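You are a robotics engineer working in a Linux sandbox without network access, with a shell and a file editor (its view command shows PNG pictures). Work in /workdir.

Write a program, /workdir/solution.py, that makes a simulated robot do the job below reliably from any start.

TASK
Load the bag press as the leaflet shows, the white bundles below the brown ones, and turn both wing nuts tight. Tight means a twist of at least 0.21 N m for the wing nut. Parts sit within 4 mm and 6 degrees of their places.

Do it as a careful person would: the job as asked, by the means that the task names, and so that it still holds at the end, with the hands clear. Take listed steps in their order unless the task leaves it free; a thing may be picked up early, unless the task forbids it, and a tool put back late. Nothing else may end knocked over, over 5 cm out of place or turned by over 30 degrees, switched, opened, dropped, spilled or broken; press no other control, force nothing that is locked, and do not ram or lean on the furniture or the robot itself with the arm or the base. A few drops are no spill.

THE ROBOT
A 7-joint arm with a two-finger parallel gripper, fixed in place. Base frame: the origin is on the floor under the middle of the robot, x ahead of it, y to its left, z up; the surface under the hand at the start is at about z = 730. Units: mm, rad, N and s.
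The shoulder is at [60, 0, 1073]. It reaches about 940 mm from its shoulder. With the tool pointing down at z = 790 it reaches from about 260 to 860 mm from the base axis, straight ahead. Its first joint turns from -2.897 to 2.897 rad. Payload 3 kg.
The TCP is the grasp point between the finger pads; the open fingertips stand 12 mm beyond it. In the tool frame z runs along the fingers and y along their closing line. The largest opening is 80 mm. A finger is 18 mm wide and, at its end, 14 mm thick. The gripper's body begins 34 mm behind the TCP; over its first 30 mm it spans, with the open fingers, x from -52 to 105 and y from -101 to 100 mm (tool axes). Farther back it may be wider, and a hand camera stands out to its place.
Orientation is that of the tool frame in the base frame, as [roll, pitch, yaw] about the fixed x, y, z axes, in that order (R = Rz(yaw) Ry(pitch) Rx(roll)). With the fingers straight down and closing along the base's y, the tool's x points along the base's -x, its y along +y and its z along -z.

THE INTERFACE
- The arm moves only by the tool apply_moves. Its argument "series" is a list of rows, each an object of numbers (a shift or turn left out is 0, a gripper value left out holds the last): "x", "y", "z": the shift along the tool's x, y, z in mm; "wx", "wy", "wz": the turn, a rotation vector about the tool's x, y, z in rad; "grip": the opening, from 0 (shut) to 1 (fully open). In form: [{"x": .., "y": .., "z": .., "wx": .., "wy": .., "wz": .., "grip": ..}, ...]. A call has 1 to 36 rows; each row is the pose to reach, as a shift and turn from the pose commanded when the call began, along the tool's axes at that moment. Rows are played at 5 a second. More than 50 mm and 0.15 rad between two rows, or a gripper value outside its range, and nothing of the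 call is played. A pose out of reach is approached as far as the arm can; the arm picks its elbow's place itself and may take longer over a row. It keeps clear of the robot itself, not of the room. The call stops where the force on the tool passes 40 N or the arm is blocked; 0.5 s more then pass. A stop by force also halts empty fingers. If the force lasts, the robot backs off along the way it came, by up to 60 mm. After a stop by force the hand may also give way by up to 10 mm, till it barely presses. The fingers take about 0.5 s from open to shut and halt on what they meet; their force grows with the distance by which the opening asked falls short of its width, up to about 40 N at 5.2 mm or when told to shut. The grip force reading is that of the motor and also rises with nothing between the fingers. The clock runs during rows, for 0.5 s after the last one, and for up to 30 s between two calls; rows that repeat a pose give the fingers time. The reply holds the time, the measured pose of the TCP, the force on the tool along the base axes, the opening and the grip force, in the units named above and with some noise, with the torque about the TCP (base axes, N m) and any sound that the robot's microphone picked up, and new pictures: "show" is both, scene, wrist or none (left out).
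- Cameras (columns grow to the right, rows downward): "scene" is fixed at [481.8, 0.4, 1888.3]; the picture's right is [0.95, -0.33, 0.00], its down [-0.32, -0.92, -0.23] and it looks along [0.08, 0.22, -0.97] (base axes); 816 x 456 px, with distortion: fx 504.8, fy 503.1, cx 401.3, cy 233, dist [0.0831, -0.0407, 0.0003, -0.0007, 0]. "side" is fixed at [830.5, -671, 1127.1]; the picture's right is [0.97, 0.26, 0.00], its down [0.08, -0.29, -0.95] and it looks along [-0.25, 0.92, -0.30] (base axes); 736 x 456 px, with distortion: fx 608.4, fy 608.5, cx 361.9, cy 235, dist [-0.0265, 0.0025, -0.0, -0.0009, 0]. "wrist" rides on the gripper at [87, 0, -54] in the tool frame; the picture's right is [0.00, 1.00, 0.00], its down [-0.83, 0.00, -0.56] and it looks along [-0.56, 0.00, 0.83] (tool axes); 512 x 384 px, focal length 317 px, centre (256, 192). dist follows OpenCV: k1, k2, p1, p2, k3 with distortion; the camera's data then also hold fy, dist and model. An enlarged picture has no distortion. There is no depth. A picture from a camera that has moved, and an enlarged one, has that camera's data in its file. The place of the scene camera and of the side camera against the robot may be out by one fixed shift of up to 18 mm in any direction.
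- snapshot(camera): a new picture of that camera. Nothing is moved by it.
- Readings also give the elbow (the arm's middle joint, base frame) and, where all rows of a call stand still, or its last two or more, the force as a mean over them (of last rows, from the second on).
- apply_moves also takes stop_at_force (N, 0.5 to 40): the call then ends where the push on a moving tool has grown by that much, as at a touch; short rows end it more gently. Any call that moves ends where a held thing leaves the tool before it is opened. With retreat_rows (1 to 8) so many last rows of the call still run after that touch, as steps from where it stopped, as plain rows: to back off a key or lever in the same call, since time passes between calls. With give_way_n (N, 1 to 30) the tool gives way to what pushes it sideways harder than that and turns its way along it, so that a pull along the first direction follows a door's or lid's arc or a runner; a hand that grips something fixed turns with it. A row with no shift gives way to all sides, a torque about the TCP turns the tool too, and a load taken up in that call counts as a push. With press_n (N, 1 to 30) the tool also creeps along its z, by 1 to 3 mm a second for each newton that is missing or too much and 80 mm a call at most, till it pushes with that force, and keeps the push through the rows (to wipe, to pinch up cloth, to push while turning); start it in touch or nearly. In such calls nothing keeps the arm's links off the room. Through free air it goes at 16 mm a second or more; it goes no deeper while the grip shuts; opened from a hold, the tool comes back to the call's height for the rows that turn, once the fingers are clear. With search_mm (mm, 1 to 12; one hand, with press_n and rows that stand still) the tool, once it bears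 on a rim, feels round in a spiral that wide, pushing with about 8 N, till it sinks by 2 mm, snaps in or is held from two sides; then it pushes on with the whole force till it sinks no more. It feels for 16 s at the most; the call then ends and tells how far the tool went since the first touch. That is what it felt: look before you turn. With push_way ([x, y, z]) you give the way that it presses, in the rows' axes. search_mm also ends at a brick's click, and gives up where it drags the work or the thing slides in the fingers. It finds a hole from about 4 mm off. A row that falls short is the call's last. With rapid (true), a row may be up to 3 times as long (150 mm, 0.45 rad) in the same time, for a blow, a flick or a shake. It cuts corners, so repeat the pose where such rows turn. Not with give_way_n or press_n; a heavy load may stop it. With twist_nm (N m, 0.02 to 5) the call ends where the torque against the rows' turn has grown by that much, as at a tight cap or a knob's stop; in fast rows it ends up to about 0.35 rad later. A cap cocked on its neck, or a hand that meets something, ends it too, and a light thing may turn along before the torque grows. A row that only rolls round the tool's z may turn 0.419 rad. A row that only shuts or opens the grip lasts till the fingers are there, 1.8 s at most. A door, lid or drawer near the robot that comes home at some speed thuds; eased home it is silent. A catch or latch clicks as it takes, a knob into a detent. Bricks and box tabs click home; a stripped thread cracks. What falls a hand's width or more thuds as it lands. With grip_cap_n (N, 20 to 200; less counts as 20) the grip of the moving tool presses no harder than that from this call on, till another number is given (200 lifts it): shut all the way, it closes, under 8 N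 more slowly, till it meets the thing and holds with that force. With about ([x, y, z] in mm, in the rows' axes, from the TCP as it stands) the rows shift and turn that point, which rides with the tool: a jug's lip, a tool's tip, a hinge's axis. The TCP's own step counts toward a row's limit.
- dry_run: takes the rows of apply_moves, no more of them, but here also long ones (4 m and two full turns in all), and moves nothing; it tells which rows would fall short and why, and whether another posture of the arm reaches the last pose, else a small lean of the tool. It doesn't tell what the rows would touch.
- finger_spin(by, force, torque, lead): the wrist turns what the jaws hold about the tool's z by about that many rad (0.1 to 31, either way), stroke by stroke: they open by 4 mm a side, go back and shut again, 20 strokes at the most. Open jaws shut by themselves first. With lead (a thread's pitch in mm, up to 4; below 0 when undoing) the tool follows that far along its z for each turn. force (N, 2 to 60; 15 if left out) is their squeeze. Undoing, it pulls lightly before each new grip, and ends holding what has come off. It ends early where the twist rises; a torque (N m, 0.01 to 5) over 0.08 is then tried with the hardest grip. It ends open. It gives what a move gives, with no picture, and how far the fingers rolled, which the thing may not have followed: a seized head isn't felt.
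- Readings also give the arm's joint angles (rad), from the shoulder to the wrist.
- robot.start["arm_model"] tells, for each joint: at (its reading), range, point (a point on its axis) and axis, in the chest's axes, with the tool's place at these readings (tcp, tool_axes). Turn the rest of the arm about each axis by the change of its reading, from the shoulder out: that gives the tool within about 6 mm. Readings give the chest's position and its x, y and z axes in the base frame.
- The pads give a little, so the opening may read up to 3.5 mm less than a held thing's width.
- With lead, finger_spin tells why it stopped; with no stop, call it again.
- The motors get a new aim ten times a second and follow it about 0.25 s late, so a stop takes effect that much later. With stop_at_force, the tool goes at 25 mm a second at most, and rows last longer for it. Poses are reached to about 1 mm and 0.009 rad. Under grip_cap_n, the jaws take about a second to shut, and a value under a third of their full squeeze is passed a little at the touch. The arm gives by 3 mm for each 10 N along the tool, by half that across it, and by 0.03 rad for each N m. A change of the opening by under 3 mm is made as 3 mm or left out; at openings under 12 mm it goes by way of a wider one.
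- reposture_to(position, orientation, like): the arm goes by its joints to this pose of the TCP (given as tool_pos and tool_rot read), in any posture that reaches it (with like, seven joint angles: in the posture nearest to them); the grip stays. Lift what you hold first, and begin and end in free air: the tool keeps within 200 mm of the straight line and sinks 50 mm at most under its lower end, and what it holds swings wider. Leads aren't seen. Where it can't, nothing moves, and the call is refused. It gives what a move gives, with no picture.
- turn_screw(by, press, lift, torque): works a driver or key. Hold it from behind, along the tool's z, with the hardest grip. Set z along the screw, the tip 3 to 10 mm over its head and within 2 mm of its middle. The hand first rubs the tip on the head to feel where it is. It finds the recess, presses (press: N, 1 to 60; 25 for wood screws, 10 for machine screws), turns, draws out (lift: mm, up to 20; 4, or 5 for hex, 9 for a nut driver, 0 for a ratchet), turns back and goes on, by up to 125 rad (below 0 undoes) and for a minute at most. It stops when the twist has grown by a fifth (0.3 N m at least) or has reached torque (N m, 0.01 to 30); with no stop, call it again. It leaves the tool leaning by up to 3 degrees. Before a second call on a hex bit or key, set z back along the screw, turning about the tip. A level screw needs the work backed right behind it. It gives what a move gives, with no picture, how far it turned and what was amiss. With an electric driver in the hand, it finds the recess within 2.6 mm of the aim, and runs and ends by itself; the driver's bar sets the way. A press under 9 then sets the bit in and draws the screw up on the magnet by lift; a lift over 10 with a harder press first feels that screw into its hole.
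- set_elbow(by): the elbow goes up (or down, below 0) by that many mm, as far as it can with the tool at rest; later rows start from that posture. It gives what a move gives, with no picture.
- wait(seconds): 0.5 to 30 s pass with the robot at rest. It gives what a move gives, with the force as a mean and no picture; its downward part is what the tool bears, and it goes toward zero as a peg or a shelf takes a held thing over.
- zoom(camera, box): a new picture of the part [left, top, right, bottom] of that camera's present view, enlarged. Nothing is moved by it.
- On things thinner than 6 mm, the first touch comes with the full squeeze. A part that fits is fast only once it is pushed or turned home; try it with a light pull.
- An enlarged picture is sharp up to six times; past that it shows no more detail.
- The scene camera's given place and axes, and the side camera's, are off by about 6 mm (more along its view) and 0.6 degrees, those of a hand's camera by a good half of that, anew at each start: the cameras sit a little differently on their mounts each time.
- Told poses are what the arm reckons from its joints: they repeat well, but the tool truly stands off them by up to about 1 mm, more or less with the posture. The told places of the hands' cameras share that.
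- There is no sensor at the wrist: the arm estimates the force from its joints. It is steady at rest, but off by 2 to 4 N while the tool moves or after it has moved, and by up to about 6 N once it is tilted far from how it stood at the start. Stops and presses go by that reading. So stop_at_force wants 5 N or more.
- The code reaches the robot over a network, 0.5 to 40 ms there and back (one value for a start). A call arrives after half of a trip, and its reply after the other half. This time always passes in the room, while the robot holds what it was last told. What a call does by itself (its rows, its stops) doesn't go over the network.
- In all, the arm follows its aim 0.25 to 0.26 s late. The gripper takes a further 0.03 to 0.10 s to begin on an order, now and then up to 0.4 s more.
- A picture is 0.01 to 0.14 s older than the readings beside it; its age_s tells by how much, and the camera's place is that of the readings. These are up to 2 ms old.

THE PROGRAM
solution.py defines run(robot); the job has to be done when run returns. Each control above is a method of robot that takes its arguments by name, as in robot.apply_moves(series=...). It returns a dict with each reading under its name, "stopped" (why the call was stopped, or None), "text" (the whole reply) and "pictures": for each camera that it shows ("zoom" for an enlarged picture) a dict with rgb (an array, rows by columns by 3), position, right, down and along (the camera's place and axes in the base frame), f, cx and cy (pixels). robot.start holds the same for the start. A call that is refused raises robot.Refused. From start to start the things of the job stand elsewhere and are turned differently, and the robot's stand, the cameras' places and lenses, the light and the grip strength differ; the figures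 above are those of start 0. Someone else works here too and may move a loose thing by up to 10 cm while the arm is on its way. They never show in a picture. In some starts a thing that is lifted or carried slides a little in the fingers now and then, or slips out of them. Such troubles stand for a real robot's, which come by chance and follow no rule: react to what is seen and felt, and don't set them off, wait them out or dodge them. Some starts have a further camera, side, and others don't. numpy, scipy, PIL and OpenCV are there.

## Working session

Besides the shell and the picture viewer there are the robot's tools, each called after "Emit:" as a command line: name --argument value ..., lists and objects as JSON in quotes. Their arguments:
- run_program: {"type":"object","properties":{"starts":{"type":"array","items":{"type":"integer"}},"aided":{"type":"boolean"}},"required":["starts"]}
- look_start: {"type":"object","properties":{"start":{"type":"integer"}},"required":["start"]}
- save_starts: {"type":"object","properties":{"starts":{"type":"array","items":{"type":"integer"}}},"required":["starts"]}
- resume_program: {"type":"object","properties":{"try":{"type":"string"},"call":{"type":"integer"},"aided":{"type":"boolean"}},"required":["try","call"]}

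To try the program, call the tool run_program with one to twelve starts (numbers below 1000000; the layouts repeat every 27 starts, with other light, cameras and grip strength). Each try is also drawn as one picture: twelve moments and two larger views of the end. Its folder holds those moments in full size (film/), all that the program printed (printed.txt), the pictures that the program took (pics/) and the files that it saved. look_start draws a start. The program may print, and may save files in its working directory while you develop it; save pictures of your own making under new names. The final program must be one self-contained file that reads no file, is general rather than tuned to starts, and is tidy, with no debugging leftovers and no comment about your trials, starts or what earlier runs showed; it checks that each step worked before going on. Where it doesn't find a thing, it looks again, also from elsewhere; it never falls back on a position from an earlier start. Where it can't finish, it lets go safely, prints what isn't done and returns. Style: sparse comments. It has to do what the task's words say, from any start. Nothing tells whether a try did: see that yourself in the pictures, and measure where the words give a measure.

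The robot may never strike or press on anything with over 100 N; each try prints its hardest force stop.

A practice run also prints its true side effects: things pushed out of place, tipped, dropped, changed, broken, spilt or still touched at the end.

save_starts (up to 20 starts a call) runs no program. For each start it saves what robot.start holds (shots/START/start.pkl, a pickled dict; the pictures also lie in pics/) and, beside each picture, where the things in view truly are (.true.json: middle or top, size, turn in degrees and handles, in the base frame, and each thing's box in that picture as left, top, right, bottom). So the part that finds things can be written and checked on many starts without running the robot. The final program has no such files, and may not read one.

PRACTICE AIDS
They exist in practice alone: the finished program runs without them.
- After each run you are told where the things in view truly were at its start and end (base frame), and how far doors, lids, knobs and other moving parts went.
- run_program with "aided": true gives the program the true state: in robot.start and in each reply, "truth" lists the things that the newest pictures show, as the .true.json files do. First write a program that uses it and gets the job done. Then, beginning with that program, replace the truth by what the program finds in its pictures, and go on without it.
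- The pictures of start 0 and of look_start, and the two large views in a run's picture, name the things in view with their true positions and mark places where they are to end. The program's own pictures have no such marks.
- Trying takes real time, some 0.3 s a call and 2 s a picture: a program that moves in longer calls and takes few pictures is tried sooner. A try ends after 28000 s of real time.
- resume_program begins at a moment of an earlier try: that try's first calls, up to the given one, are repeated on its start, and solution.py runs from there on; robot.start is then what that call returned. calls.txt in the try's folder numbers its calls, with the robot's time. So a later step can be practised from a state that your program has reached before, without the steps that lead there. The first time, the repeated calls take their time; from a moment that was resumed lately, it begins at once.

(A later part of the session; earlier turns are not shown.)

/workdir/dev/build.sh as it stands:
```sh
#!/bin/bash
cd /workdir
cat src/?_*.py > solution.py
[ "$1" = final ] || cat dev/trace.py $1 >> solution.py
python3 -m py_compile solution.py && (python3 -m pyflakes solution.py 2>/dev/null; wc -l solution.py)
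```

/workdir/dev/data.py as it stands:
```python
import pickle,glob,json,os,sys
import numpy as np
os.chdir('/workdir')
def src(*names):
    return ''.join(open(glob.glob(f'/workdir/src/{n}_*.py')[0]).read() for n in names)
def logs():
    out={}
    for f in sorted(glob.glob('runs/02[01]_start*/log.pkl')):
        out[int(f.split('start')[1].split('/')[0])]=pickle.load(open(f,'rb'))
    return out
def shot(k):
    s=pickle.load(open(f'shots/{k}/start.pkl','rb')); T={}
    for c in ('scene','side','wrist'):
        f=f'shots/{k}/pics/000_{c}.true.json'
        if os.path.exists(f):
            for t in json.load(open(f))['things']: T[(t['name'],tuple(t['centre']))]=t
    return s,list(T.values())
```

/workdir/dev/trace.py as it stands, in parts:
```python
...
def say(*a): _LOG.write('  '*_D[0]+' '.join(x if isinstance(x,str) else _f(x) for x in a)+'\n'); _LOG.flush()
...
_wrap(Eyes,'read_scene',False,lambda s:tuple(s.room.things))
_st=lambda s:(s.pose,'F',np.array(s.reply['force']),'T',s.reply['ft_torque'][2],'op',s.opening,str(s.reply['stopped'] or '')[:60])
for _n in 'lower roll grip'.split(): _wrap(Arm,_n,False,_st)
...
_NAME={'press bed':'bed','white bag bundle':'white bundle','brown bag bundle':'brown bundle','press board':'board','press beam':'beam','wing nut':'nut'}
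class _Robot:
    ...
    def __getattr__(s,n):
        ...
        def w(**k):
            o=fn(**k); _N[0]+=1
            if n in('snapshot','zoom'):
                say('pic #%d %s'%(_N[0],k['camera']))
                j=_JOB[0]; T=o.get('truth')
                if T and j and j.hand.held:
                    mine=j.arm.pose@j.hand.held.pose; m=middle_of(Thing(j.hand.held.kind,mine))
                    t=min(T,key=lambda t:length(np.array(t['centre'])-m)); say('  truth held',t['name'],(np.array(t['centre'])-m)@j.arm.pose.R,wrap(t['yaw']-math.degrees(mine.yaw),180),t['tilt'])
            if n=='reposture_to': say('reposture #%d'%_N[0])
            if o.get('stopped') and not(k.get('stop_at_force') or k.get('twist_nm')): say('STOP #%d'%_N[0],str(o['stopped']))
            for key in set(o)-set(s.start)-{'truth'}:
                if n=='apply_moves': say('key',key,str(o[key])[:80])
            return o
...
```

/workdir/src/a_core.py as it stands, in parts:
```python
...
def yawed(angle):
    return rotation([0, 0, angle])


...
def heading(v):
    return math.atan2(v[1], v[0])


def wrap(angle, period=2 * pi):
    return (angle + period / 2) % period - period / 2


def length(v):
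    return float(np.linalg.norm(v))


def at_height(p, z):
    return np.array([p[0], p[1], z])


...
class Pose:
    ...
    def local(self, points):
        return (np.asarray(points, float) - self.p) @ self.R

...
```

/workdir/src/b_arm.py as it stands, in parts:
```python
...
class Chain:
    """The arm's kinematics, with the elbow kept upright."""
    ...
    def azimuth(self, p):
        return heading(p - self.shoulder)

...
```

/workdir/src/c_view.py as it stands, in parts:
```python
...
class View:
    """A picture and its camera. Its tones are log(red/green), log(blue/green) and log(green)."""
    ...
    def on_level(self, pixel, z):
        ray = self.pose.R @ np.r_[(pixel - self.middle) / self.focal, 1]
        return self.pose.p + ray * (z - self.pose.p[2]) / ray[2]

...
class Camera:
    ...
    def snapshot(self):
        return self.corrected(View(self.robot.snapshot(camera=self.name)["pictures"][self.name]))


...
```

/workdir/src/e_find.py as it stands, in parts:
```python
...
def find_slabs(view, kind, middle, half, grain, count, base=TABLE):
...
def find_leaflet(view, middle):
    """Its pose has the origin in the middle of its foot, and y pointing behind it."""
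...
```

```bash
cd /workdir; sed -i "s/for key in set(o)-set(s.start)-{'truth'}:/for key in set(o)-set(s.start)-{'truth','mean force',\"joints allow a turn about the tool's z of\"}:/" dev/trace.py
cat > dev/lg <<'EOF'
#!/bin/bash
# lg RUN_START [pattern]
f=$(ls -d /workdir/runs/$1*/log.txt | head -1)
grep -v -e '^ *pic #' -e 'key joints' -e 'key mean' -e 'reposture #' $f | sed 's/^ *//; s/ -> None//; s#/0.0/0.0>#>#g' | grep -E "${2:-.}" | cut -c1-${3:-170}
EOF
chmod +x dev/lg; dev/lg 022 'in_hand|truth|top_slab|find_studs|fit <|!!|key|drag|END' | head -90
```

```text
fit <-0.2 0.3 -0.2 0.1> 0.79
truth held white bag bundle [-0.6, -0.9, -0.1] 0.62 0
= in_hand -> [<0.5 0.1 0.5 0.1/0.2/0.0> 0.61]
= top_slab white bundle -> white bundle<-1.1 -1.3 13.8 -0.1>0.80
= find_studs <448.6 343.3 730.1 138.4>
fit <0.9 0.6 -0.1 -0.0> 0.99
truth held press board [-1.1, 0.3, -0.2] -0.49 0
= in_hand -> [<-0.0 -0.1 -0.2 -0.1/0.0/-0.0> 0.99]
= top_slab board -> board<-0.6 -0.8 30.1 0.0>0.90
= find_studs <448.9 343.1 730.1 138.4>
fit <-0.4 0.2 -0.2 -0.2> 0.81
truth held white bag bundle [-0.6, 0.7, 0.5] -0.27 0
= in_hand -> [<0.1 0.1 -0.4 0.2/-1.1/-0.1> 0.54]
key stopped in row 7 the force on the tool changed by as much as was asked; the commanded pose now li
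= top_slab white bundle -> white bundle<-0.8 0.1 39.8 0.3>0.75
= find_studs <449.0 343.2 730.1 138.4>
fit <0.5 0.4 -0.2 0.0> 0.99
truth held press board [-0.9, 0.8, 0.1] -0.47 0
= in_hand -> [<-0.0 -0.2 -0.0 -0.1/-0.0/-0.0> 0.99]
= top_slab board -> board<-0.8 -0.6 56.2 0.0>0.94
= find_studs <449.1 343.1 730.1 138.4>
fit <-0.5 0.4 -0.2 0.1> 0.77
truth held brown bag bundle [-2.2, 0.5, 0.3] -0.50 0
= in_hand -> [<0.3 -0.6 0.3 -0.2/0.4/0.0> 0.60]
key stopped in row 6 the force on the tool changed by as much as was asked; the commanded pose now li
= top_slab brown bundle -> brown bundle<-0.4 -1.1 65.8 -0.4>0.73
= find_studs <448.9 343.0 730.1 138.4>
fit <0.2 0.3 -0.2 0.0> 1.00
truth held press board [-0.3, 0.3, 0.3] 0.30 0
= in_hand -> [<0.0 -0.0 -0.3 -0.1/-0.1/-0.0> 0.99]
= top_slab board -> board<-0.3 -0.2 81.9 -0.2>0.93
= find_studs <449.0 343.1 730.1 138.3>
> drag brown bundle<491.0 693.3 730.0 165.5>0.67 #219
= drag brown bundle<491.0 693.3 730.0 165.5>0.67 -> [<494.0 698.1 759.9 h58.1/15.0> [[0, -14, 0] [0, -28, 0]]]
key stopped in row 2 the force on the tool changed by as much as was asked; the commanded pose now li
fit <0.1 0.4 -0.2 -0.1> 0.78
truth held brown bag bundle [-2.0, 0.9, -0.4] 0.58 0
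= in_hand -> [<0.4 0.3 0.0 0.5/-0.7/-0.1> 0.56]
= top_slab brown bundle -> brown bundle<1.1 -0.3 91.9 0.2>0.71
= find_studs <448.9 343.2 730.1 138.3>
> drag beam<681.3 421.2 730.0 124.0>0.98 #261
= drag beam<681.3 421.2 730.0 124.0>0.98 -> [<681.3 421.2 764.0 h-145.9/0.0> [[-14, -14, 0]]]
key stopped in row 2 the force on the tool changed by as much as was asked; the commanded pose now li
fit <-0.6 0.4 -0.2 -0.0> 1.00
truth held press beam [0.2, -0.6, -0.3] 0.67 0
= in_hand -> [<0.0 0.0 0.1 0.2/0.1/0.0> 0.98]
= top_slab beam -> beam<0.2 -0.8 107.9 0.1>0.91
= find_studs <448.3 343.8 730.1 138.5>
fit <-0.1 -0.0 0.8 0.0/-0.4/-0.7> 0.99
truth held washer [0.5, 0.2, -0.7] -39.98 1
= in_hand -> [<-0.3 -0.2 1.4 0.0/-0.4/-0.9> 0.97]
fit <-0.4 -0.3 0.8 0.0/-0.4/-0.6> 0.99
truth held washer [1.3, 0.6, -1.2] -39.11 1
= in_hand -> [<-0.4 -0.5 0.9 -0.0/-0.5/-1.1> 0.98]
= find_studs <448.4 343.6 730.1 138.2>
fit <-0.4 -0.4 0.7 0.3/-0.8/-0.3> 0.59
key stopped in row 3 the force on the tool changed by as much as was asked; the commanded pose now li
fit <0.4 0.3 0.8 -1.7/0.1/-0.4> 0.66
fit <-0.5 0.2 1.0 -2.4/1.0/0.4> 0.66
fit <-1.0 0.2 0.4 -0.3/-0.6/-0.2> 0.66
truth held wing nut [-1.2, -0.7, -0.2] 0.53 0
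= in_hand -> [<-1.4 -0.4 1.1 -0.2/-2.9/0.3> 0.70]
key stopped in row 2 the force on the tool changed by as much as was asked; the commanded pose now li
fit <0.2 0.2 -1.0 0.1/-0.1/0.3> 0.85
key stopped in row 3 the force on the tool changed by as much as was asked; the commanded pose now li
fit <-0.8 0.2 0.9 0.5/-0.3/-0.5> 0.65
truth held wing nut [-1.1, 0.0, 0.0] 0.71 0
= in_hand -> [<-1.1 -0.0 1.3 0.3/-3.3/-0.2> 0.67]
key stopped in row 2 the force on the tool changed by as much as was asked; the commanded pose now li
key stopped in row 7 the torque grew by the amount asked; the commanded pose is now the measured one
key stopped in row 9 the torque grew by the amount asked; the commanded pose is now the measured one
key stopped in row 6 the torque grew by the amount asked; the commanded pose is now the measured one
key stopped in row 7 the torque grew by the amount asked; the commanded pose is now the measured one
END calls 701 cpu 49.89 time 995.50
```

```bash
cd /workdir; dev/lg 022 | sed -n '/> start_nut/,$p' | grep -v -e settle -e '^> take' -e '^> check' -e '= grip 62' -e '^< ' -e 'roll -3' | head -64
```

```text
> start_nut -1 #346
= find_studs <448.4 343.6 730.1 138.2>
> stand_nut #352
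> measure_metal metal<382.2 790.2 744.0 0.0>0.48 #352
> pick nut<389.0 793.9 740.1 -93.1/87.3/106.0>0.76 G<378.6 797.5 746.3 h-109.1/-25.0>46 #359
fit <-0.4 -0.4 0.7 0.3/-0.8/-0.3> 0.59
= lower 746.28 8 -> True <378.1 797.4 746.8 h-109.3/-25.0> F [-2.7, -1.1, 1.8] T -0.12 op 45.90 
= grip 0 -> 15.70 <378.6 797.7 747.7 h-109.3/-25.0> F [-1.9, -0.3, 3.5] T -0.13 op 15.70 
> set_down <176.8 486.2 746.3 h-20.0/-25.0> #367
key stopped in row 3 the force on the tool changed by as much as was asked; the commanded pose now li
= lower 746.28 7 -> False <175.8 486.5 747.9 h-20.0/-25.3> F [-3.0, 0.9, 0.8] T 0.04 op 15.10 stopped in row 3: the force on the tool changed by as much a
= grip 46 -> 46.20 <175.7 486.5 747.8 h-19.9/-25.3> F [-3.1, 0.8, 0.8] T 0.04 op 46.20 
> measure_metal nut<180.3 498.7 740.2 -1.0/87.5/108.6>1.00 #373
> pick nut<177.4 494.1 738.8 -28.4/87.4/93.6>0.78 G<167.3 477.9 743.6 h57.9/0.0>62 #377
fit <0.4 0.3 0.8 -1.7/0.1/-0.4> 0.66
= lower 743.60 8 -> True <167.0 477.9 743.8 h57.8/0.1> F [-2.2, 0.4, -0.2] T -0.03 op 61.90 
= grip 0 -> 48.70 <166.9 477.8 743.7 h57.8/0.1> F [-2.2, 0.4, -0.2] T -0.03 op 48.70 
> set_down <176.8 486.2 743.6 h80.0/0.0> #388
= lower 743.60 7 -> True <176.8 486.1 744.0 h79.9/0.0> F [-2.0, 1.2, 0.3] T 0.11 op 48.70 
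> measure_metal nut<180.1 505.1 739.1 -8.8/87.4/91.1>1.00 #394
> pick nut<179.7 505.1 739.1 -4.4/87.0/96.2>0.77 G<176.2 486.4 746.3 h-100.6/-26.0>62 #400
fit <-0.5 0.2 1.0 -2.4/1.0/0.4> 0.66
= lower 746.33 8 -> True <176.1 486.7 746.7 h-100.8/-26.0> F [-4.0, 0.2, 1.6] T 0.03 op 61.60 
= grip 0 -> 49.00 <176.1 486.7 746.8 h-100.8/-26.0> F [-3.6, 0.1, 1.5] T 0.05 op 49.00 
> set_down <176.8 486.2 753.2 h-80.0/45.0> #410
= lower 753.19 7 -> True <176.8 486.8 753.5 h-80.1/45.0> F [1.9, 1.4, -1.1] T -0.05 op 49.00 
= grip 63.00 -> 63.00 <176.8 486.8 753.5 h-80.1/45.0> F [1.9, 1.3, -0.8] T -0.04 op 63.00 
> measure_metal nut<177.0 485.6 733.2 -77.1/19.3/0.8>1.00 #416
> pick nut<176.9 487.6 729.8 99.7/1.5/-0.9>0.62 G<176.5 488.1 748.8 h-80.3/0.0>62 #421
fit <-1.0 0.2 0.4 -0.3/-0.6/-0.2> 0.66
= lower 748.75 8 -> True <176.1 487.6 748.9 h-80.3/0.1> F [-2.5, 1.7, -0.6] T 0.09 op 61.90 
= grip 0 -> 49.00 <176.2 487.6 748.9 h-80.3/0.1> F [-2.6, 1.9, -0.3] T 0.11 op 49.00 
> hold_over [<529.0 271.7 872.1 -152.3/1.4/-1.1>] 3 #432
truth held wing nut [-1.2, -0.7, -0.2] 0.53 0
= in_hand -> [<-1.4 -0.4 1.1 -0.2/-2.9/0.3> 0.70]
key stopped in row 2 the force on the tool changed by as much as was asked; the commanded pose now li
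= lower 887.20 7 -> False <529.4 270.9 887.6 h27.5/0.1> F [-2.3, 1.3, -0.7] T -0.01 op 49.00 stopped in row 2: the force on the tool changed by as much a
= roll 4.90 0 0.25 -> True <529.1 271.3 886.4 h106.5/-0.1> F [-2.3, 1.4, 5.2] T 0.05 op 49.00 
= grip 63.00 -> 63.00 <529.1 271.3 886.3 h106.6/-0.1> F [-0.8, 2.4, 0.0] T 0.03 op 63.00 
> screw -1 4 #442
= nut_on -1 5.17 864.06 -> nut<529.6 270.1 867.8 107.0/0.9/-0.1>0.53
= lower 878.06 8 -> True <529.5 269.8 877.4 h16.8/-0.1> F [-0.3, 2.3, 0.8] T 0.08 op 62.20 
= grip 0 -> 17.60 <529.2 270.6 877.8 h16.8/0.1> F [-1.5, 2.3, -0.2] T -0.04 op 17.60 
= roll 3.14 0.75 0.40 -> True <529.3 270.9 877.0 h-163.6/-0.2> F [0.6, 3.9, -0.1] T 0.12 op 17.60 
= grip 0 -> 17.60 <528.5 270.4 877.5 h16.9/0.0> F [-3.2, 3.0, 0.1] T 0.05 op 17.60 
= roll 3.14 0.75 0.40 -> True <529.9 270.9 877.0 h-163.6/-0.2> F [1.6, 4.8, -0.6] T -0.03 op 17.60 
= grip 0 -> 17.60 <529.1 270.3 878.0 h17.0/0.2> F [-0.5, 2.8, 0.1] T 0.12 op 17.60 
= roll 3.14 0.75 0.40 -> True <529.5 270.8 877.4 h-163.4/-0.2> F [-0.9, 4.1, 1.7] T 0.03 op 17.60 
= grip 0 -> 17.40 <528.9 270.4 877.6 h16.9/-0.1> F [-2.1, 2.0, -1.4] T 0.05 op 17.40 
= roll 3.14 0.75 0.40 -> True <530.0 270.8 877.1 h-163.5/-0.3> F [0.0, 5.7, 0.0] T -0.05 op 17.40 
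> start_nut 1 #471
> stand_nut #471
> measure_metal metal<454.2 496.2 744.0 0.0>0.48 #471
> pick nut<442.3 496.1 739.5 -74.5/87.4/-93.7>0.83 G<460.3 502.4 746.5 h-160.8/42.0>62 #477
fit <0.2 0.2 -1.0 0.1/-0.1/0.3> 0.85
= lower 746.54 8 -> True <460.5 502.2 746.5 h-160.8/42.0> F [-3.2, 0.0, -0.7] T 0.23 op 61.90 
= grip 0 -> 49.00 <460.4 502.3 747.0 h-160.8/42.0> F [-2.9, 0.4, -0.8] T 0.17 op 49.00 
> set_down <176.8 486.2 753.6 h-40.0/-28.0> #484
key stopped in row 3 the force on the tool changed by as much as was asked; the commanded pose now li
= lower 753.59 7 -> False <176.2 487.1 754.1 h-40.1/-28.1> F [-1.6, 0.4, 2.2] T -0.01 op 49.00 stopped in row 3: the force on the tool changed by as much a
= grip 63.00 -> 63.00 <176.2 487.1 754.1 h-40.1/-28.1> F [-1.8, 0.3, 1.9] T 0.00 op 63.00 
> measure_metal nut<175.8 487.5 733.6 137.0/20.1/-1.1>1.00 #491
> pick nut<177.6 486.2 729.6 139.8/1.9/0.5>0.62 G<177.2 486.7 748.6 h-40.2/0.0>62 #496
fit <-0.8 0.2 0.9 0.5/-0.3/-0.5> 0.65
```

```bash
cd /workdir; sed -i "s/-{'truth','mean force',/-{'truth','mean force',*[x for x in o if x.startswith('stopped')],/" dev/trace.py
sed -i "s/str(s.reply\['stopped'\] or '')\[:60\])/str(s.reply['stopped'] or '')[15:45])/" dev/trace.py
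cat >> dev/trace.py <<'EOF'
    if 'truth' in robot.start:
        T=robot.snapshot(camera='scene')['truth']; b=[t for t in T if t['name']=='press bed']
        if b:
            B=Pose(at_height(b[0]['centre'],0),yawed(radians(b[0]['yaw'])))
            say('FINAL',' '.join('%s(%.0f,%.0f,%.0f,%.0f)'%(_NAME.get(t['name'],t['name'])[:3],*B.local(t['centre']),wrap(t['yaw']-b[0]['yaw'],180)*(t['size'][0]>100)) for t in sorted(T,key=lambda t:t['centre'][2]) if t['name'] not in('press bed','washer rest','leaflet')))
EOF
dev/build.sh; dev/lg 022 | sed -n '/> tighten/,$p' | grep -e nut_on -e roll | cut -c1-130 | tail -24; ls runs/022_start0/film | head -3; head -3 runs/022_start0/calls.txt | cut -c1-200
```

```text
1646 solution.py
= nut_on -1 5.17 864.06 -> nut<530.2 269.4 865.0 106.0/0.9/0.1>0.55
= roll 3.14 0.75 0.15 -> True <529.9 270.1 877.8 h-164.0/0.1> F [-1.5, 1.2, 0.7] T -0.01 op 17.40 
= nut_on 1 5.57 864.06 -> nut<369.6 413.9 865.3 128.6/1.0/0.3>0.52
= roll 3.14 0.75 0.15 -> True <369.3 415.0 877.4 h-141.7/-0.1> F [-2.2, 3.2, -0.1] T 0.16 op 17.40 
= nut_on -1 5.17 864.06 -> nut<530.4 269.3 864.6 105.7/1.0/-0.2>0.56
= roll 3.14 0.75 0.15 -> True <529.4 269.9 877.1 h-164.5/-0.1> F [-5.3, 1.3, -0.4] T -0.03 op 17.40 
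= nut_on 1 5.57 864.06 -> nut<369.9 414.0 864.5 128.0/0.9/0.0>0.51
= roll 3.14 0.75 0.15 -> True <369.1 414.6 877.1 h-142.1/-0.2> F [-4.3, 3.6, -0.7] T 0.09 op 17.40 
= nut_on -1 5.17 864.06 -> nut<530.6 269.0 864.0 105.4/1.0/-0.3>0.57
= roll 3.14 0.75 0.15 -> True <529.6 269.7 877.4 h-164.2/0.1> F [-2.9, 6.2, -0.9] T 0.00 op 17.40 
= nut_on 1 5.57 864.06 -> nut<370.8 413.6 865.3 127.7/0.8/0.1>0.55
= roll 3.14 0.75 0.15 -> True <369.2 413.9 877.9 h-142.0/0.0> F [-6.6, 1.7, -0.6] T 0.08 op 17.40 
= nut_on -1 5.17 864.06 -> nut<530.9 268.2 863.1 105.7/0.9/-0.1>0.56
= roll 3.14 0.75 0.15 -> True <529.6 268.9 877.8 h-164.6/-0.1> F [-4.8, 0.0, -1.3] T 0.09 op 17.40 
= nut_on 1 5.57 864.06 -> nut<371.3 413.3 864.9 128.2/0.7/0.0>0.54
= roll 3.14 0.75 0.15 -> True <369.6 413.7 877.4 h-141.3/-0.0> F [-6.7, 1.4, 0.8] T 0.22 op 17.40 
= nut_on -1 5.17 864.06 -> nut<531.1 268.0 862.8 106.0/0.8/-0.3>0.56
= roll 3.14 0.75 0.15 -> False <530.8 268.3 877.9 h-27.0/-0.1> F [-1.1, 2.0, -0.3] T 0.33 op 17.60 stopped in row 7: the torque gr
= nut_on 1 5.57 864.06 -> nut<372.1 413.2 865.3 131.5/0.5/0.1>0.56
= roll 3.14 0.75 0.15 -> False <370.8 413.6 877.7 h-23.6/0.0> F [-5.4, 0.8, 0.6] T 0.33 op 17.60 stopped in row 9: the torque grew
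= nut_on -1 5.17 864.06 -> nut<531.6 266.6 865.3 100.3/0.5/0.1>0.59
= roll 3.14 0.75 0.15 -> False <531.0 268.1 878.7 h-25.6/0.2> F [-3.9, 3.1, 0.1] T 0.19 op 17.60 stopped in row 6: the torque grew
= nut_on 1 5.57 864.06 -> nut<372.1 412.7 863.9 102.5/0.7/-0.4>0.57
= roll 3.14 0.75 0.15 -> False <370.3 412.9 878.3 h-27.3/-0.1> F [-1.6, 1.5, -1.0] T 0.68 op 17.60 stopped in row 7: the torque gr
00_0s.png
01_34s.png
02_73s.png
1 2.9 s apply_moves
2 4.6 s reposture_to
3 7.3 s apply_moves
```

Emit:
run_program --starts '[1,2,3,4,5,6,7,8]' --aided true

```text
start 1: the program ran to its end; ended at 382 s after 268 calls; force stops 0; side effects: none; picture: runs/023_start1/film.png
truly, at the start (base frame, mm): press bed middle [725.0, -12.0, 801.0], turned -90.0 degrees; white bag bundle middle [663.0, 278.0, 738.0], turned -3.0 degrees; press board middle [682.0, -206.0, 735.0], turned -4.0 degrees; white bag bundle middle [562.0, -59.0, 738.0], turned -77.0 degrees; press board middle [733.0, -314.0, 735.0], turned 2.0 degrees; brown bag bundle middle [657.0, 188.0, 738.0], turned 2.0 degrees; press board middle [670.0, -470.0, 735.0], turned -19.0 degrees; brown bag bundle middle [624.0, 374.0, 738.0], turned 9.0 degrees; press beam middle [888.0, -7.0, 741.0], turned -64.0 degrees; washer middle [820.0, 255.0, 748.0], turned -81.0 degrees; washer middle [829.0, 201.0, 748.0], turned -81.0 degrees; wing nut middle [576.0, 505.0, 739.0], turned -51.0 degrees; wing nut middle [670.0, 507.0, 739.0], turned -16.0 degrees
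truly, at the end (base frame, mm): press bed middle [725.0, -12.0, 801.0], turned -90.0 degrees; white bag bundle middle [725.0, -11.0, 778.0], turned -90.0 degrees; press board middle [726.0, -12.0, 765.0], turned -90.0 degrees; white bag bundle middle [726.0, -13.0, 752.0], turned -90.0 degrees; press board middle [726.0, -12.0, 791.0], turned 90.0 degrees; brown bag bundle middle [726.0, -12.0, 804.0], turned -90.0 degrees; press board middle [726.0, -11.0, 817.0], turned 90.0 degrees; brown bag bundle middle [726.0, -11.0, 830.0], turned -90.0 degrees; press beam middle [888.0, -7.0, 741.0], turned -64.0 degrees; washer middle [820.0, 255.0, 748.0], turned -81.0 degrees; washer middle [829.0, 201.0, 748.0], turned -81.0 degrees; wing nut middle [576.0, 505.0, 739.0], turned -51.0 degrees; wing nut middle [670.0, 507.0, 739.0], turned -16.0 degrees
Stopped, since no room to get at the beam. Not done: layer 8 (beam), washer 1, washer 2, wing nut 1, wing nut 2, tightening the wing nuts.

start 2: the program ran to its end; ended at 998 s after 700 calls; force stops 0; side effects: none; picture: runs/023_start2/film.png
truly, at the start (base frame, mm): press bed middle [459.0, 467.0, 801.0], turned -43.0 degrees; white bag bundle middle [135.0, 604.0, 738.0], turned 39.0 degrees; press board middle [597.0, 319.0, 735.0], turned 38.0 degrees; white bag bundle middle [334.0, 387.0, 738.0], turned -41.0 degrees; press board middle [637.0, 232.0, 735.0], turned 43.0 degrees; brown bag bundle middle [244.0, 578.0, 738.0], turned 54.0 degrees; press board middle [780.0, 108.0, 735.0], turned -107.0 degrees; brown bag bundle middle [27.0, 708.0, 738.0], turned -172.0 degrees; press beam middle [516.0, 577.0, 741.0], turned -51.0 degrees; washer middle [306.0, 725.0, 748.0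], turned -43.0 degrees; washer middle [347.0, 688.0, 748.0], turned -43.0 degrees; wing nut middle [154.0, 755.0, 739.0], turned 160.0 degrees; wing nut middle [413.0, 768.0, 739.0], turned -153.0 degrees
truly, at the end (base frame, mm): press bed middle [461.0, 466.0, 801.0], turned -44.0 degrees; white bag bundle middle [461.0, 468.0, 776.0], turned -43.0 degrees; press board middle [461.0, 468.0, 815.0], turned 136.0 degrees; white bag bundle middle [463.0, 465.0, 751.0], turned -44.0 degrees; press board middle [461.0, 467.0, 764.0], turned 136.0 degrees; brown bag bundle middle [461.0, 468.0, 802.0], turned -44.0 degrees; press board middle [461.0, 468.0, 789.0], turned -44.0 degrees; brown bag bundle middle [461.0, 467.0, 828.0], turned 137.0 degrees; press beam middle [461.0, 468.0, 846.0], turned -44.0 degrees; washer middle [383.0, 541.0, 859.0], turned -60.0 degrees; washer middle [540.0, 392.0, 859.0], turned -74.0 degrees; wing nut middle [539.0, 392.0, 874.0], turned 104.0 degrees; wing nut middle [382.0, 540.0, 874.0], turned 119.0 degrees

start 3: the program ran to its end; ended at 327 s after 243 calls; force stops 0; side effects: none; picture: runs/023_start3/film.png
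truly, at the start (base frame, mm): press bed middle [405.0, 423.0, 801.0], turned -41.0 degrees; white bag bundle middle [168.0, 577.0, 738.0], turned 48.0 degrees; press board middle [632.0, 364.0, 735.0], turned 46.0 degrees; white bag bundle middle [289.0, 379.0, 738.0], turned 131.0 degrees; press board middle [637.0, 245.0, 735.0], turned 50.0 degrees; brown bag bundle middle [252.0, 550.0, 738.0], turned 45.0 degrees; press board middle [747.0, 60.0, 735.0], turned -7.0 degrees; brown bag bundle middle [76.0, 757.0, 738.0], turned 119.0 degrees; press beam middle [531.0, 551.0, 741.0], turned 148.0 degrees; washer middle [320.0, 686.0, 748.0], turned -48.0 degrees; washer middle [356.0, 645.0, 748.0], turned -48.0 degrees; wing nut middle [455.0, 769.0, 739.0], turned 169.0 degrees; wing nut middle [383.0, 800.0, 739.0], turned -84.0 degrees
truly, at the end (base frame, mm): press bed middle [405.0, 423.0, 801.0], turned -41.0 degrees; white bag bundle middle [404.0, 424.0, 778.0], turned -42.0 degrees; press board middle [405.0, 423.0, 791.0], turned 138.0 degrees; white bag bundle middle [406.0, 423.0, 752.0], turned 138.0 degrees; press board middle [406.0, 424.0, 765.0], turned 139.0 degrees; brown bag bundle middle [252.0, 550.0, 738.0], turned 45.0 degrees; press board middle [405.0, 423.0, 817.0], turned -41.0 degrees; brown bag bundle middle [405.0, 424.0, 804.0], turned 138.0 degrees; press beam middle [531.0, 551.0, 741.0], turned 148.0 degrees; washer middle [320.0, 686.0, 748.0], turned -48.0 degrees; washer middle [356.0, 645.0, 748.0], turned -48.0 degrees; wing nut middle [455.0, 769.0, 739.0], turned 169.0 degrees; wing nut middle [383.0, 800.0, 739.0], turned -84.0 degrees
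Stopped, since no room to get at the brown bundle. Not done: layer 7 (brown bundle), layer 8 (beam), washer 1, washer 2, wing nut 1, wing nut 2, tightening the wing nuts.

start 4: the program ran to its end; ended at 1165 s after 805 calls; force stops 0; side effects: none; picture: runs/023_start4/film.png
truly, at the start (base frame, mm): press bed middle [371.0, 371.0, 801.0], turned -45.0 degrees; white bag bundle middle [96.0, 529.0, 738.0], turned 51.0 degrees; press board middle [464.0, 191.0, 735.0], turned 45.0 degrees; white bag bundle middle [326.0, 237.0, 738.0], turned -79.0 degrees; press board middle [595.0, 179.0, 735.0], turned 40.0 degrees; brown bag bundle middle [184.0, 453.0, 738.0], turned 48.0 degrees; press board middle [638.0, 69.0, 735.0], turned -135.0 degrees; brown bag bundle middle [-49.0, 607.0, 738.0], turned -24.0 degrees; press beam middle [446.0, 575.0, 741.0], turned 128.0 degrees; washer middle [209.0, 631.0, 748.0], turned -49.0 degrees; washer middle [245.0, 589.0, 748.0], turned -49.0 degrees; wing nut middle [294.0, 745.0, 739.0], turned -12.0 degrees; wing nut middle [374.0, 507.0, 739.0], turned 158.0 degrees
truly, at the end (base frame, mm): press bed middle [372.0, 371.0, 801.0], turned -45.0 degrees; white bag bundle middle [372.0, 371.0, 776.0], turned -46.0 degrees; press board middle [373.0, 371.0, 789.0], turned -45.0 degrees; white bag bundle middle [373.0, 373.0, 751.0], turned -45.0 degrees; press board middle [372.0, 372.0, 764.0], turned -45.0 degrees; brown bag bundle middle [373.0, 372.0, 802.0], turned -45.0 degrees; press board middle [373.0, 371.0, 815.0], turned -45.0 degrees; brown bag bundle middle [373.0, 372.0, 827.0], turned -45.0 degrees; press beam middle [373.0, 372.0, 846.0], turned 135.0 degrees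; washer middle [297.0, 448.0, 859.0], turned -66.0 degrees; washer middle [449.0, 294.0, 859.0], turned -72.0 degrees; wing nut middle [448.0, 294.0, 874.0], turned 152.0 degrees; wing nut middle [296.0, 448.0, 874.0], turned 25.0 degrees

start 5: the program ran to its end; ended at 618 s after 478 calls; force stops 0; side effects: none; picture: runs/023_start5/film.png
truly, at the start (base frame, mm): press bed middle [490.0, 360.0, 801.0], turned -66.0 degrees; white bag bundle middle [185.0, 488.0, 738.0], turned 40.0 degrees; press board middle [611.0, 177.0, 735.0], turned 47.0 degrees; white bag bundle middle [390.0, 244.0, 738.0], turned 132.0 degrees; press board middle [659.0, 110.0, 735.0], turned 46.0 degrees; brown bag bundle middle [255.0, 416.0, 738.0], turned 52.0 degrees; press board middle [807.0, 45.0, 735.0], turned 78.0 degrees; brown bag bundle middle [100.0, 591.0, 738.0], turned 100.0 degrees; press beam middle [691.0, 383.0, 741.0], turned 136.0 degrees; washer middle [346.0, 587.0, 748.0], turned -52.0 degrees; washer middle [381.0, 544.0, 748.0], turned -52.0 degrees; wing nut middle [509.0, 582.0, 739.0], turned -142.0 degrees; wing nut middle [569.0, 506.0, 739.0], turned 125.0 degrees
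truly, at the end (base frame, mm): press bed middle [490.0, 360.0, 801.0], turned -66.0 degrees; white bag bundle middle [491.0, 359.0, 778.0], turned -66.0 degrees; press board middle [489.0, 361.0, 791.0], turned 114.0 degrees; white bag bundle middle [491.0, 359.0, 752.0], turned 114.0 degrees; press board middle [490.0, 360.0, 817.0], turned 114.0 degrees; brown bag bundle middle [490.0, 360.0, 804.0], turned 115.0 degrees; press board middle [491.0, 361.0, 765.0], turned 114.0 degrees; brown bag bundle middle [490.0, 361.0, 830.0], turned 114.0 degrees; press beam middle [490.0, 360.0, 849.0], turned 114.0 degrees; washer middle [446.0, 458.0, 862.0], turned -65.0 degrees; washer middle [533.0, 261.0, 862.0], turned -81.0 degrees; wing nut middle [509.0, 582.0, 739.0], turned -142.0 degrees; wing nut middle [569.0, 506.0, 739.0], turned 125.0 degrees
Stopped, since the hand met something over the nut. Not done: wing nut 1, wing nut 2, tightening the wing nuts.

start 6: the program ran to its end; ended at 378 s after 268 calls; force stops 0; side effects: none; picture: runs/023_start6/film.png
truly, at the start (base frame, mm): press bed middle [511.0, 425.0, 801.0], turned -40.0 degrees; white bag bundle middle [246.0, 573.0, 738.0], turned 47.0 degrees; press board middle [627.0, 262.0, 735.0], turned 47.0 degrees; white bag bundle middle [411.0, 340.0, 738.0], turned -60.0 degrees; press board middle [711.0, 230.0, 735.0], turned 45.0 degrees; brown bag bundle middle [308.0, 505.0, 738.0], turned 47.0 degrees; press board middle [846.0, 136.0, 735.0], turned -97.0 degrees; brown bag bundle middle [127.0, 650.0, 738.0], turned -16.0 degrees; press beam middle [454.0, 750.0, 741.0], turned -42.0 degrees; washer middle [358.0, 716.0, 748.0], turned -36.0 degrees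; washer middle [402.0, 683.0, 748.0], turned -36.0 degrees; wing nut middle [186.0, 727.0, 739.0], turned -139.0 degrees; wing nut middle [416.0, 597.0, 739.0], turned -32.0 degrees
truly, at the end (base frame, mm): press bed middle [511.0, 425.0, 801.0], turned -40.0 degrees; white bag bundle middle [511.0, 425.0, 778.0], turned -39.0 degrees; press board middle [511.0, 426.0, 765.0], turned -40.0 degrees; white bag bundle middle [513.0, 425.0, 752.0], turned -40.0 degrees; press board middle [512.0, 425.0, 791.0], turned 140.0 degrees; brown bag bundle middle [511.0, 425.0, 804.0], turned -40.0 degrees; press board middle [511.0, 424.0, 817.0], turned -40.0 degrees; brown bag bundle middle [512.0, 424.0, 830.0], turned -40.0 degrees; press beam middle [454.0, 750.0, 741.0], turned -42.0 degrees; washer middle [358.0, 716.0, 748.0], turned -36.0 degrees; washer middle [402.0, 683.0, 748.0], turned -36.0 degrees; wing nut middle [186.0, 727.0, 739.0], turned -139.0 degrees; wing nut middle [416.0, 597.0, 739.0], turned -32.0 degrees
Stopped, since no room to get at the beam. Not done: layer 8 (beam), washer 1, washer 2, wing nut 1, wing nut 2, tightening the wing nuts.

start 7: the program ran to its end; ended at 667 s after 501 calls; force stops 0; side effects: none; picture: runs/023_start7/film.png
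truly, at the start (base frame, mm): press bed middle [543.0, -52.0, 801.0], turned -83.0 degrees; white bag bundle middle [459.0, 240.0, 738.0], turned 1.0 degrees; press board middle [511.0, -251.0, 735.0], turned 2.0 degrees; white bag bundle middle [403.0, -46.0, 738.0], turned 96.0 degrees; press board middle [486.0, -334.0, 735.0], turned 1.0 degrees; brown bag bundle middle [486.0, 163.0, 738.0], turned -3.0 degrees; press board middle [602.0, -463.0, 735.0], turned 174.0 degrees; brown bag bundle middle [428.0, 320.0, 738.0], turned 4.0 degrees; press beam middle [665.0, -13.0, 741.0], turned 87.0 degrees; washer middle [637.0, 238.0, 748.0], turned -95.0 degrees; washer middle [632.0, 183.0, 748.0], turned -95.0 degrees; wing nut middle [548.0, 391.0, 739.0], turned -92.0 degrees; wing nut middle [389.0, 408.0, 739.0], turned 41.0 degrees; washer rest middle [638.0, 258.0, 738.0], turned -95.0 degrees
truly, at the end (base frame, mm): press bed middle [543.0, -52.0, 801.0], turned -83.0 degrees; white bag bundle middle [544.0, -52.0, 778.0], turned -83.0 degrees; press board middle [544.0, -52.0, 765.0], turned 98.0 degrees; white bag bundle middle [545.0, -53.0, 752.0], turned 97.0 degrees; press board middle [543.0, -53.0, 791.0], turned 98.0 degrees; brown bag bundle middle [544.0, -53.0, 830.0], turned -83.0 degrees; press board middle [544.0, -53.0, 817.0], turned -83.0 degrees; brown bag bundle middle [544.0, -51.0, 804.0], turned -82.0 degrees; press beam middle [544.0, -53.0, 849.0], turned 97.0 degrees; washer middle [528.0, 55.0, 862.0], turned -110.0 degrees; washer middle [557.0, -159.0, 862.0], turned -125.0 degrees; wing nut middle [548.0, 391.0, 739.0], turned -92.0 degrees; wing nut middle [389.0, 408.0, 739.0], turned 41.0 degrees
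Stopped, since the hand met something over the nut. Not done: wing nut 1, wing nut 2, tightening the wing nuts.

start 8: the program ran to its end; ended at 1385 s after 924 calls; force stops 0; side effects: none; picture: runs/023_start8/film.png
truly, at the start (base frame, mm): press bed middle [403.0, 346.0, 801.0], turned -53.0 degrees; white bag bundle middle [137.0, 476.0, 738.0], turned 57.0 degrees; press board middle [529.0, 165.0, 735.0], turned 41.0 degrees; white bag bundle middle [292.0, 284.0, 738.0], turned -36.0 degrees; press board middle [686.0, 161.0, 735.0], turned 45.0 degrees; brown bag bundle middle [216.0, 428.0, 738.0], turned 46.0 degrees; press board middle [682.0, 33.0, 735.0], turned 53.0 degrees; brown bag bundle middle [63.0, 680.0, 738.0], turned -86.0 degrees; press beam middle [527.0, 453.0, 741.0], turned -34.0 degrees; washer middle [272.0, 583.0, 748.0], turned -45.0 degrees; washer middle [311.0, 544.0, 748.0], turned -45.0 degrees; wing nut middle [382.0, 542.0, 739.0], turned 132.0 degrees; wing nut middle [343.0, 729.0, 739.0], turned -107.0 degrees; washer rest middle [258.0, 598.0, 738.0], turned -45.0 degrees
truly, at the end (base frame, mm): press bed middle [403.0, 345.0, 801.0], turned -53.0 degrees; white bag bundle middle [405.0, 345.0, 778.0], turned -53.0 degrees; press board middle [403.0, 347.0, 765.0], turned 127.0 degrees; white bag bundle middle [405.0, 345.0, 752.0], turned -53.0 degrees; press board middle [403.0, 346.0, 817.0], turned 127.0 degrees; brown bag bundle middle [404.0, 345.0, 804.0], turned -53.0 degrees; press board middle [403.0, 346.0, 791.0], turned 127.0 degrees; brown bag bundle middle [404.0, 346.0, 830.0], turned -53.0 degrees; press beam middle [403.0, 346.0, 849.0], turned -53.0 degrees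; washer middle [338.0, 432.0, 862.0], turned -60.0 degrees; washer middle [468.0, 259.0, 862.0], turned -75.0 degrees; wing nut middle [80.0, 562.0, 743.0], turned 6.0 degrees; wing nut middle [468.0, 259.0, 877.0], turned -72.0 degrees
Stopped, since no nut is to be found. Not done: wing nut 2, tightening the wing nuts.
```

```bash
cd /workdir; for k in 1 2 3 4 5 6 7 8; do echo "== $k"; dev/lg 023_start$k '!!|STOP|key|END' 130 | uniq -c | head -12; done
```

```text
== 1
      6 !! drag no room to get at the beam
      1 END calls 267 cpu 47.71 time 381.70
== 2
      1 !! check the white bundle isn't where it was
      1 !! fit_washer the washer doesn't go down
      2 !! take the hand met something over the washer
      1 END calls 699 cpu 54.70 time 997.60
== 3
      6 !! drag no room to get at the brown bundle
      1 END calls 242 cpu 42.90 time 327.00
== 4
      1 STOP #81 stopped in row 4: the held thing left the tool; the commanded pose is now the measured one
      1 !! take stopped in row 4: the held thing left the tool; the commanded pose is now the measured one
      1 STOP #227 stopped in row 6: the held thing left the tool; the commanded pose is now the measured one
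      1 key heard thud
      1 !! take stopped in row 6: the held thing left the tool; the commanded pose is now the measured one
      1 !! check the nut isn't where it was
      1 STOP #556 stopped in row 6: the held thing left the tool; the commanded pose is now the measured one
      1 key heard thud
      1 !! hold_over stopped in row 6: the held thing left the tool; the commanded pose is now the measured one
      1 END calls 804 cpu 61.50 time 1164.90
== 5
      4 !! take the hand met something over the nut
      1 !! check the nut isn't where it was
      1 !! take the hand met something over the nut
      1 END calls 477 cpu 44.50 time 618.00
== 6
      6 !! drag no room to get at the beam
      1 END calls 267 cpu 46.44 time 377.80
== 7
      1 !! check the board isn't where it was
      6 !! take the hand met something over the nut
      1 END calls 500 cpu 52.99 time 667.40
== 8
      1 !! check the white bundle isn't where it was
      1 STOP #209 stopped in row 3: the held thing left the tool; the commanded pose is now the measured one
      1 !! take stopped in row 3: the held thing left the tool; the commanded pose is now the measured one
      1 STOP #377 stopped in row 4: the held thing left the tool; the commanded pose is now the measured one
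      1 !! set_down stopped in row 4: the held thing left the tool; the commanded pose is now the measured one
      1 !! stand_nut the nut won't stand
      1 STOP #678 stopped in row 5: the held thing left the tool; the commanded pose is now the measured one
      1 !! take stopped in row 5: the held thing left the tool; the commanded pose is now the measured one
      1 !! stand_nut no nut is to be found
      1 !! check the nut isn't where it was
      2 !! stand_nut no nut is to be found
      1 END calls 923 cpu 95.11 time 1385.20
```

```bash
cd /workdir; dev/lg 023_start5 | sed -n '/> start_nut/,$p' | head -14; dev/lg 023_start7 | sed -n '/> start_nut/,$p' | grep -e pick -e lower | head -4;  dev/lg 023_start8 | sed -n '/> start_nut 1/,$p' | grep -e pick -e '!!' -e measure_m -e 'grip 0' -e set_down| head -40
```

```text
> start_nut -1 #321
= find_studs <489.6 359.7 730.0 114.1>
> stand_nut #326
> measure_metal nut<369.1 559.8 746.0 91.5/65.6/145.6>0.43 #326
< measure_metal nut<368.4 558.8 744.3 59.9/69.5/112.5>0.42
> pick nut<368.4 558.8 744.3 59.9/69.5/112.5>0.42 G<380.1 544.1 751.6 h141.1/0.0>62 #331
= settle <380.1 544.1 783.6 h141.1/0.0> <379.8 544.0 783.7 h141.1/0.0>
> check nut<368.4 558.8 744.3 59.9/69.5/112.5>0.42 3 #338
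fit <-0.1 -0.3 0.2 0.2/0.1/-0.3> 0.42
> take nut<368.4 558.8 744.3 59.9/69.5/112.5>0.42 G<380.1 544.1 751.6 h141.1/0.0>62 #339
= lower 751.60 8 -> True <379.7 543.7 751.5 h141.1/0.0> F [-1.6, -0.3, 0.7] T 0.06 op 61.90 
= grip 0 -> 52.60 <379.7 543.7 751.6 h140.6/-0.0> F [-1.6, -1.4, -0.5] T 0.14 op 52.60 
> set_down <154.5 531.9 743.6 h160.0/0.0> #342
= lower 743.60 7 -> False <154.6 532.9 751.9 h160.1/0.0> F [-1.4, -1.5, -2.4] T 0.16 op 52.60 2: the force on the tool chang
> pick nut<649.7 156.7 738.4 166.5/67.5/79.7>0.52 G<651.0 175.6 751.6 h-92.3/0.0>62 #372
= lower 751.60 8 -> False <652.0 175.6 758.4 h-92.4/-0.4> F [0.2, -0.1, 1.0] T -0.02 op 61.90 3: the force on the tool chang
> pick nut<651.2 156.7 735.3 165.8/67.4/78.0>0.52 G<652.2 175.7 751.6 h-91.2/0.0>62 #391
= lower 751.60 8 -> False <653.0 175.8 758.2 h-91.1/-0.0> F [-0.2, -0.4, 0.7] T 0.00 op 61.90 3: the force on the tool chang
> measure_metal metal<932.3 -101.3 744.0 0.0>0.34 #458
> measure_metal metal<356.3 524.7 744.0 0.0>0.19 #462
> measure_metal metal<322.3 606.7 744.0 0.0>0.51 #471
< measure_metal nut<315.6 616.2 739.5 -145.7/87.3/-115.5>0.85
> pick nut<315.6 616.2 739.5 -145.7/87.3/-115.5>0.85 G<325.1 610.7 743.6 h59.8/0.0>46 #480
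= grip 0 -> 14.10 <325.4 610.3 743.3 h59.9/-0.1> F [1.2, 0.0, 3.8] T 0.29 op 14.10 
> set_down <101.8 498.2 743.6 h80.0/0.0> #488
< set_down nut<88.8 500.9 739.9 -126.5/87.4/-116.5>1.00
> measure_metal nut<88.8 500.9 739.9 -126.5/87.4/-116.5>1.00 #494
< measure_metal nut<100.1 499.2 743.3 173.4/62.6/-177.0>0.72
> pick nut<100.1 499.2 743.3 173.4/62.6/-177.0>0.72 G<116.8 496.3 743.6 h170.7/0.0>62 #501
= grip 0 -> 49.10 <116.8 496.1 743.2 h170.5/0.1> F [-0.2, 0.3, 2.7] T 0.19 op 49.10 
> set_down <101.8 498.2 743.6 h180.0/0.0> #508
< set_down nut<84.7 498.7 743.7 -176.9/62.7/-177.0>1.00
> measure_metal nut<84.7 498.7 743.7 -176.9/62.7/-177.0>1.00 #513
< measure_metal nut<85.2 499.1 743.4 -170.5/63.3/-170.8>0.70
> pick nut<85.2 499.1 743.4 -170.5/63.3/-170.8>0.70 G<102.2 498.9 743.6 h-178.7/0.0>62 #518
= grip 0 -> 49.10 <101.6 498.7 743.9 h-178.6/-0.2> F [0.1, 1.0, 3.4] T 0.29 op 49.10 
> set_down <101.8 498.2 743.6 h180.0/0.0> #529
< set_down nut<85.1 498.5 743.4 -172.3/63.3/-171.3>1.00
> measure_metal nut<85.1 498.5 743.4 -172.3/63.3/-171.3>1.00 #534
< measure_metal nut<85.1 498.8 744.1 -170.5/62.6/-170.0>0.72
> pick nut<85.1 498.8 744.1 -170.5/62.6/-170.0>0.72 G<102.0 498.3 743.6 h-179.5/0.0>62 #540
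= grip 0 -> 49.30 <102.0 498.0 743.8 h-179.4/0.2> F [1.9, -0.8, 3.2] T 0.31 op 49.30 
> set_down <101.8 498.2 743.6 h180.0/0.0> #548
< set_down nut<85.8 498.3 744.2 -170.6/62.6/-169.5>1.00
> measure_metal nut<85.8 498.3 744.2 -170.6/62.6/-169.5>1.00 #553
< measure_metal nut<85.8 498.6 743.9 -175.2/63.6/-174.0>0.73
> pick nut<85.8 498.6 743.9 -175.2/63.6/-174.0>0.73 G<102.9 498.1 743.6 h179.5/0.0>62 #559
= grip 0 -> 49.10 <103.3 498.0 743.6 h179.4/0.0> F [0.2, -0.4, 1.5] T 0.27 op 49.10 
> set_down <101.8 498.2 743.6 h180.0/0.0> #570
< set_down nut<84.7 498.1 743.7 -173.9/64.0/-173.7>1.00
> measure_metal nut<84.7 498.1 743.7 -173.9/64.0/-173.7>1.00 #575
< measure_metal nut<84.7 498.1 744.1 -174.0/63.6/-174.1>0.74
> pick nut<84.7 498.1 744.1 -174.0/63.6/-174.1>0.74 G<101.8 498.0 743.6 h-179.3/0.0>62 #581
= grip 0 -> 49.10 <102.3 497.4 743.9 h-179.3/0.1> F [1.2, 0.6, 1.6] T 0.15 op 49.10 
> set_down <101.8 498.2 743.6 h180.0/0.0> #592
< set_down nut<84.4 498.6 743.2 -175.5/63.7/-174.6>1.00
> measure_metal nut<84.4 498.6 743.2 -175.5/63.7/-174.6>1.00 #597
< measure_metal nut<84.7 498.9 744.6 -174.6/63.7/-173.3>0.69
```

```bash
cd /workdir; cat > dev/t_rooms.py <<'EOF'
exec(open('/workdir/dev/data.py').read()); exec(src('a','b','c','d','e'))
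NAME={'press bed':'bed','white bag bundle':'white bundle','brown bag bundle':'brown bundle','press board':'board','press beam':'beam','wing nut':'nut','washer':'washer'}
out={}
for k in range(27):
    s,T=shot(k); things=[]
    for t in T:
        n=NAME.get(t['name']); P=np.array(t['centre'],float)
        if not n: continue
        R=Rotation.from_euler('ZY',[t['yaw'],t['tilt']],degrees=True).as_matrix()
        things.append((n,P-R[:,2]*(13 if n=='nut' else 2) if n in('nut','washer') else at_height(P,730),R))
    bed=[t for t in things if t[0]=='bed'][0]
    w=sorted([t[1] for t in things if t[0]=='washer'],key=lambda p:length(p-bed[1])); u=(w[0]-w[1])/55
    if length(u)>1.1: print(k,'washers apart')
    things.append(('rest',at_height(w[1]-20*u,730),yawed(heading(u))))
    v=View(s['pictures']['scene']); mid=v.on_level(v.middle,730)
    L=find_leaflet(v,mid); d=[]
    for kind in('board','beam','bed'):
        for f in find_slabs(v,kind,mid,900,3,3):
            e=min((t[1]-f.pose.p for t in things if t[0]==kind),key=length)
            if length(e)<50: d.append(e)
    c=Chain(s)
    if L: things.append(('leaflet',L[0].pose.p+np.median(d,0),L[0].pose.R))
    print(k,len(L),len(d),round(math.degrees(c.azimuth(mid)-c.azimuth(bed[1]))),end=' | ')
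    out[k]=things
pickle.dump(out,open('tmp/rooms.pkl','wb'))
print(np.round(c.points),np.round(c.tool.local(c.points[4:])))
EOF
python3 dev/t_rooms.py
```

```text
0 1 5 -14 | 1 1 4 -1 | 2 1 3 -6 | 3 1 4 -4 | 4 1 1 4 | 5 1 5 -4 | 6 1 5 0 | 7 1 5 1 | 8 1 5 -8 | 9 1 5 -2 | 10 1 5 -7 | 11 1 5 -8 | 12 1 5 -12 | 13 1 5 -5 | 14 1 5 -5 | 15 1 5 -20 | 16 1 5 -7 | 17 1 3 -5 | 18 1 5 -1 | 19 1 4 -6 | 20 1 4 3 | 21 1 2 -2 | 22 1 2 -3 | 23 1 5 -5 | 24 1 5 -4 | 25 1 5 -9 | 26 1 5 -1 | [[  60.   -0. 1073.]
 [  60.   -0. 1073.]
 [  13.  -79. 1375.]
 [  53.  -11. 1399.]
 [ 227.  283. 1206.]
 [ 227.  283. 1206.]
 [ 271.  359. 1099.]] [[  45.  -76. -207.]
 [  45.  -76. -207.]
 [   0.   -0. -100.]]
```

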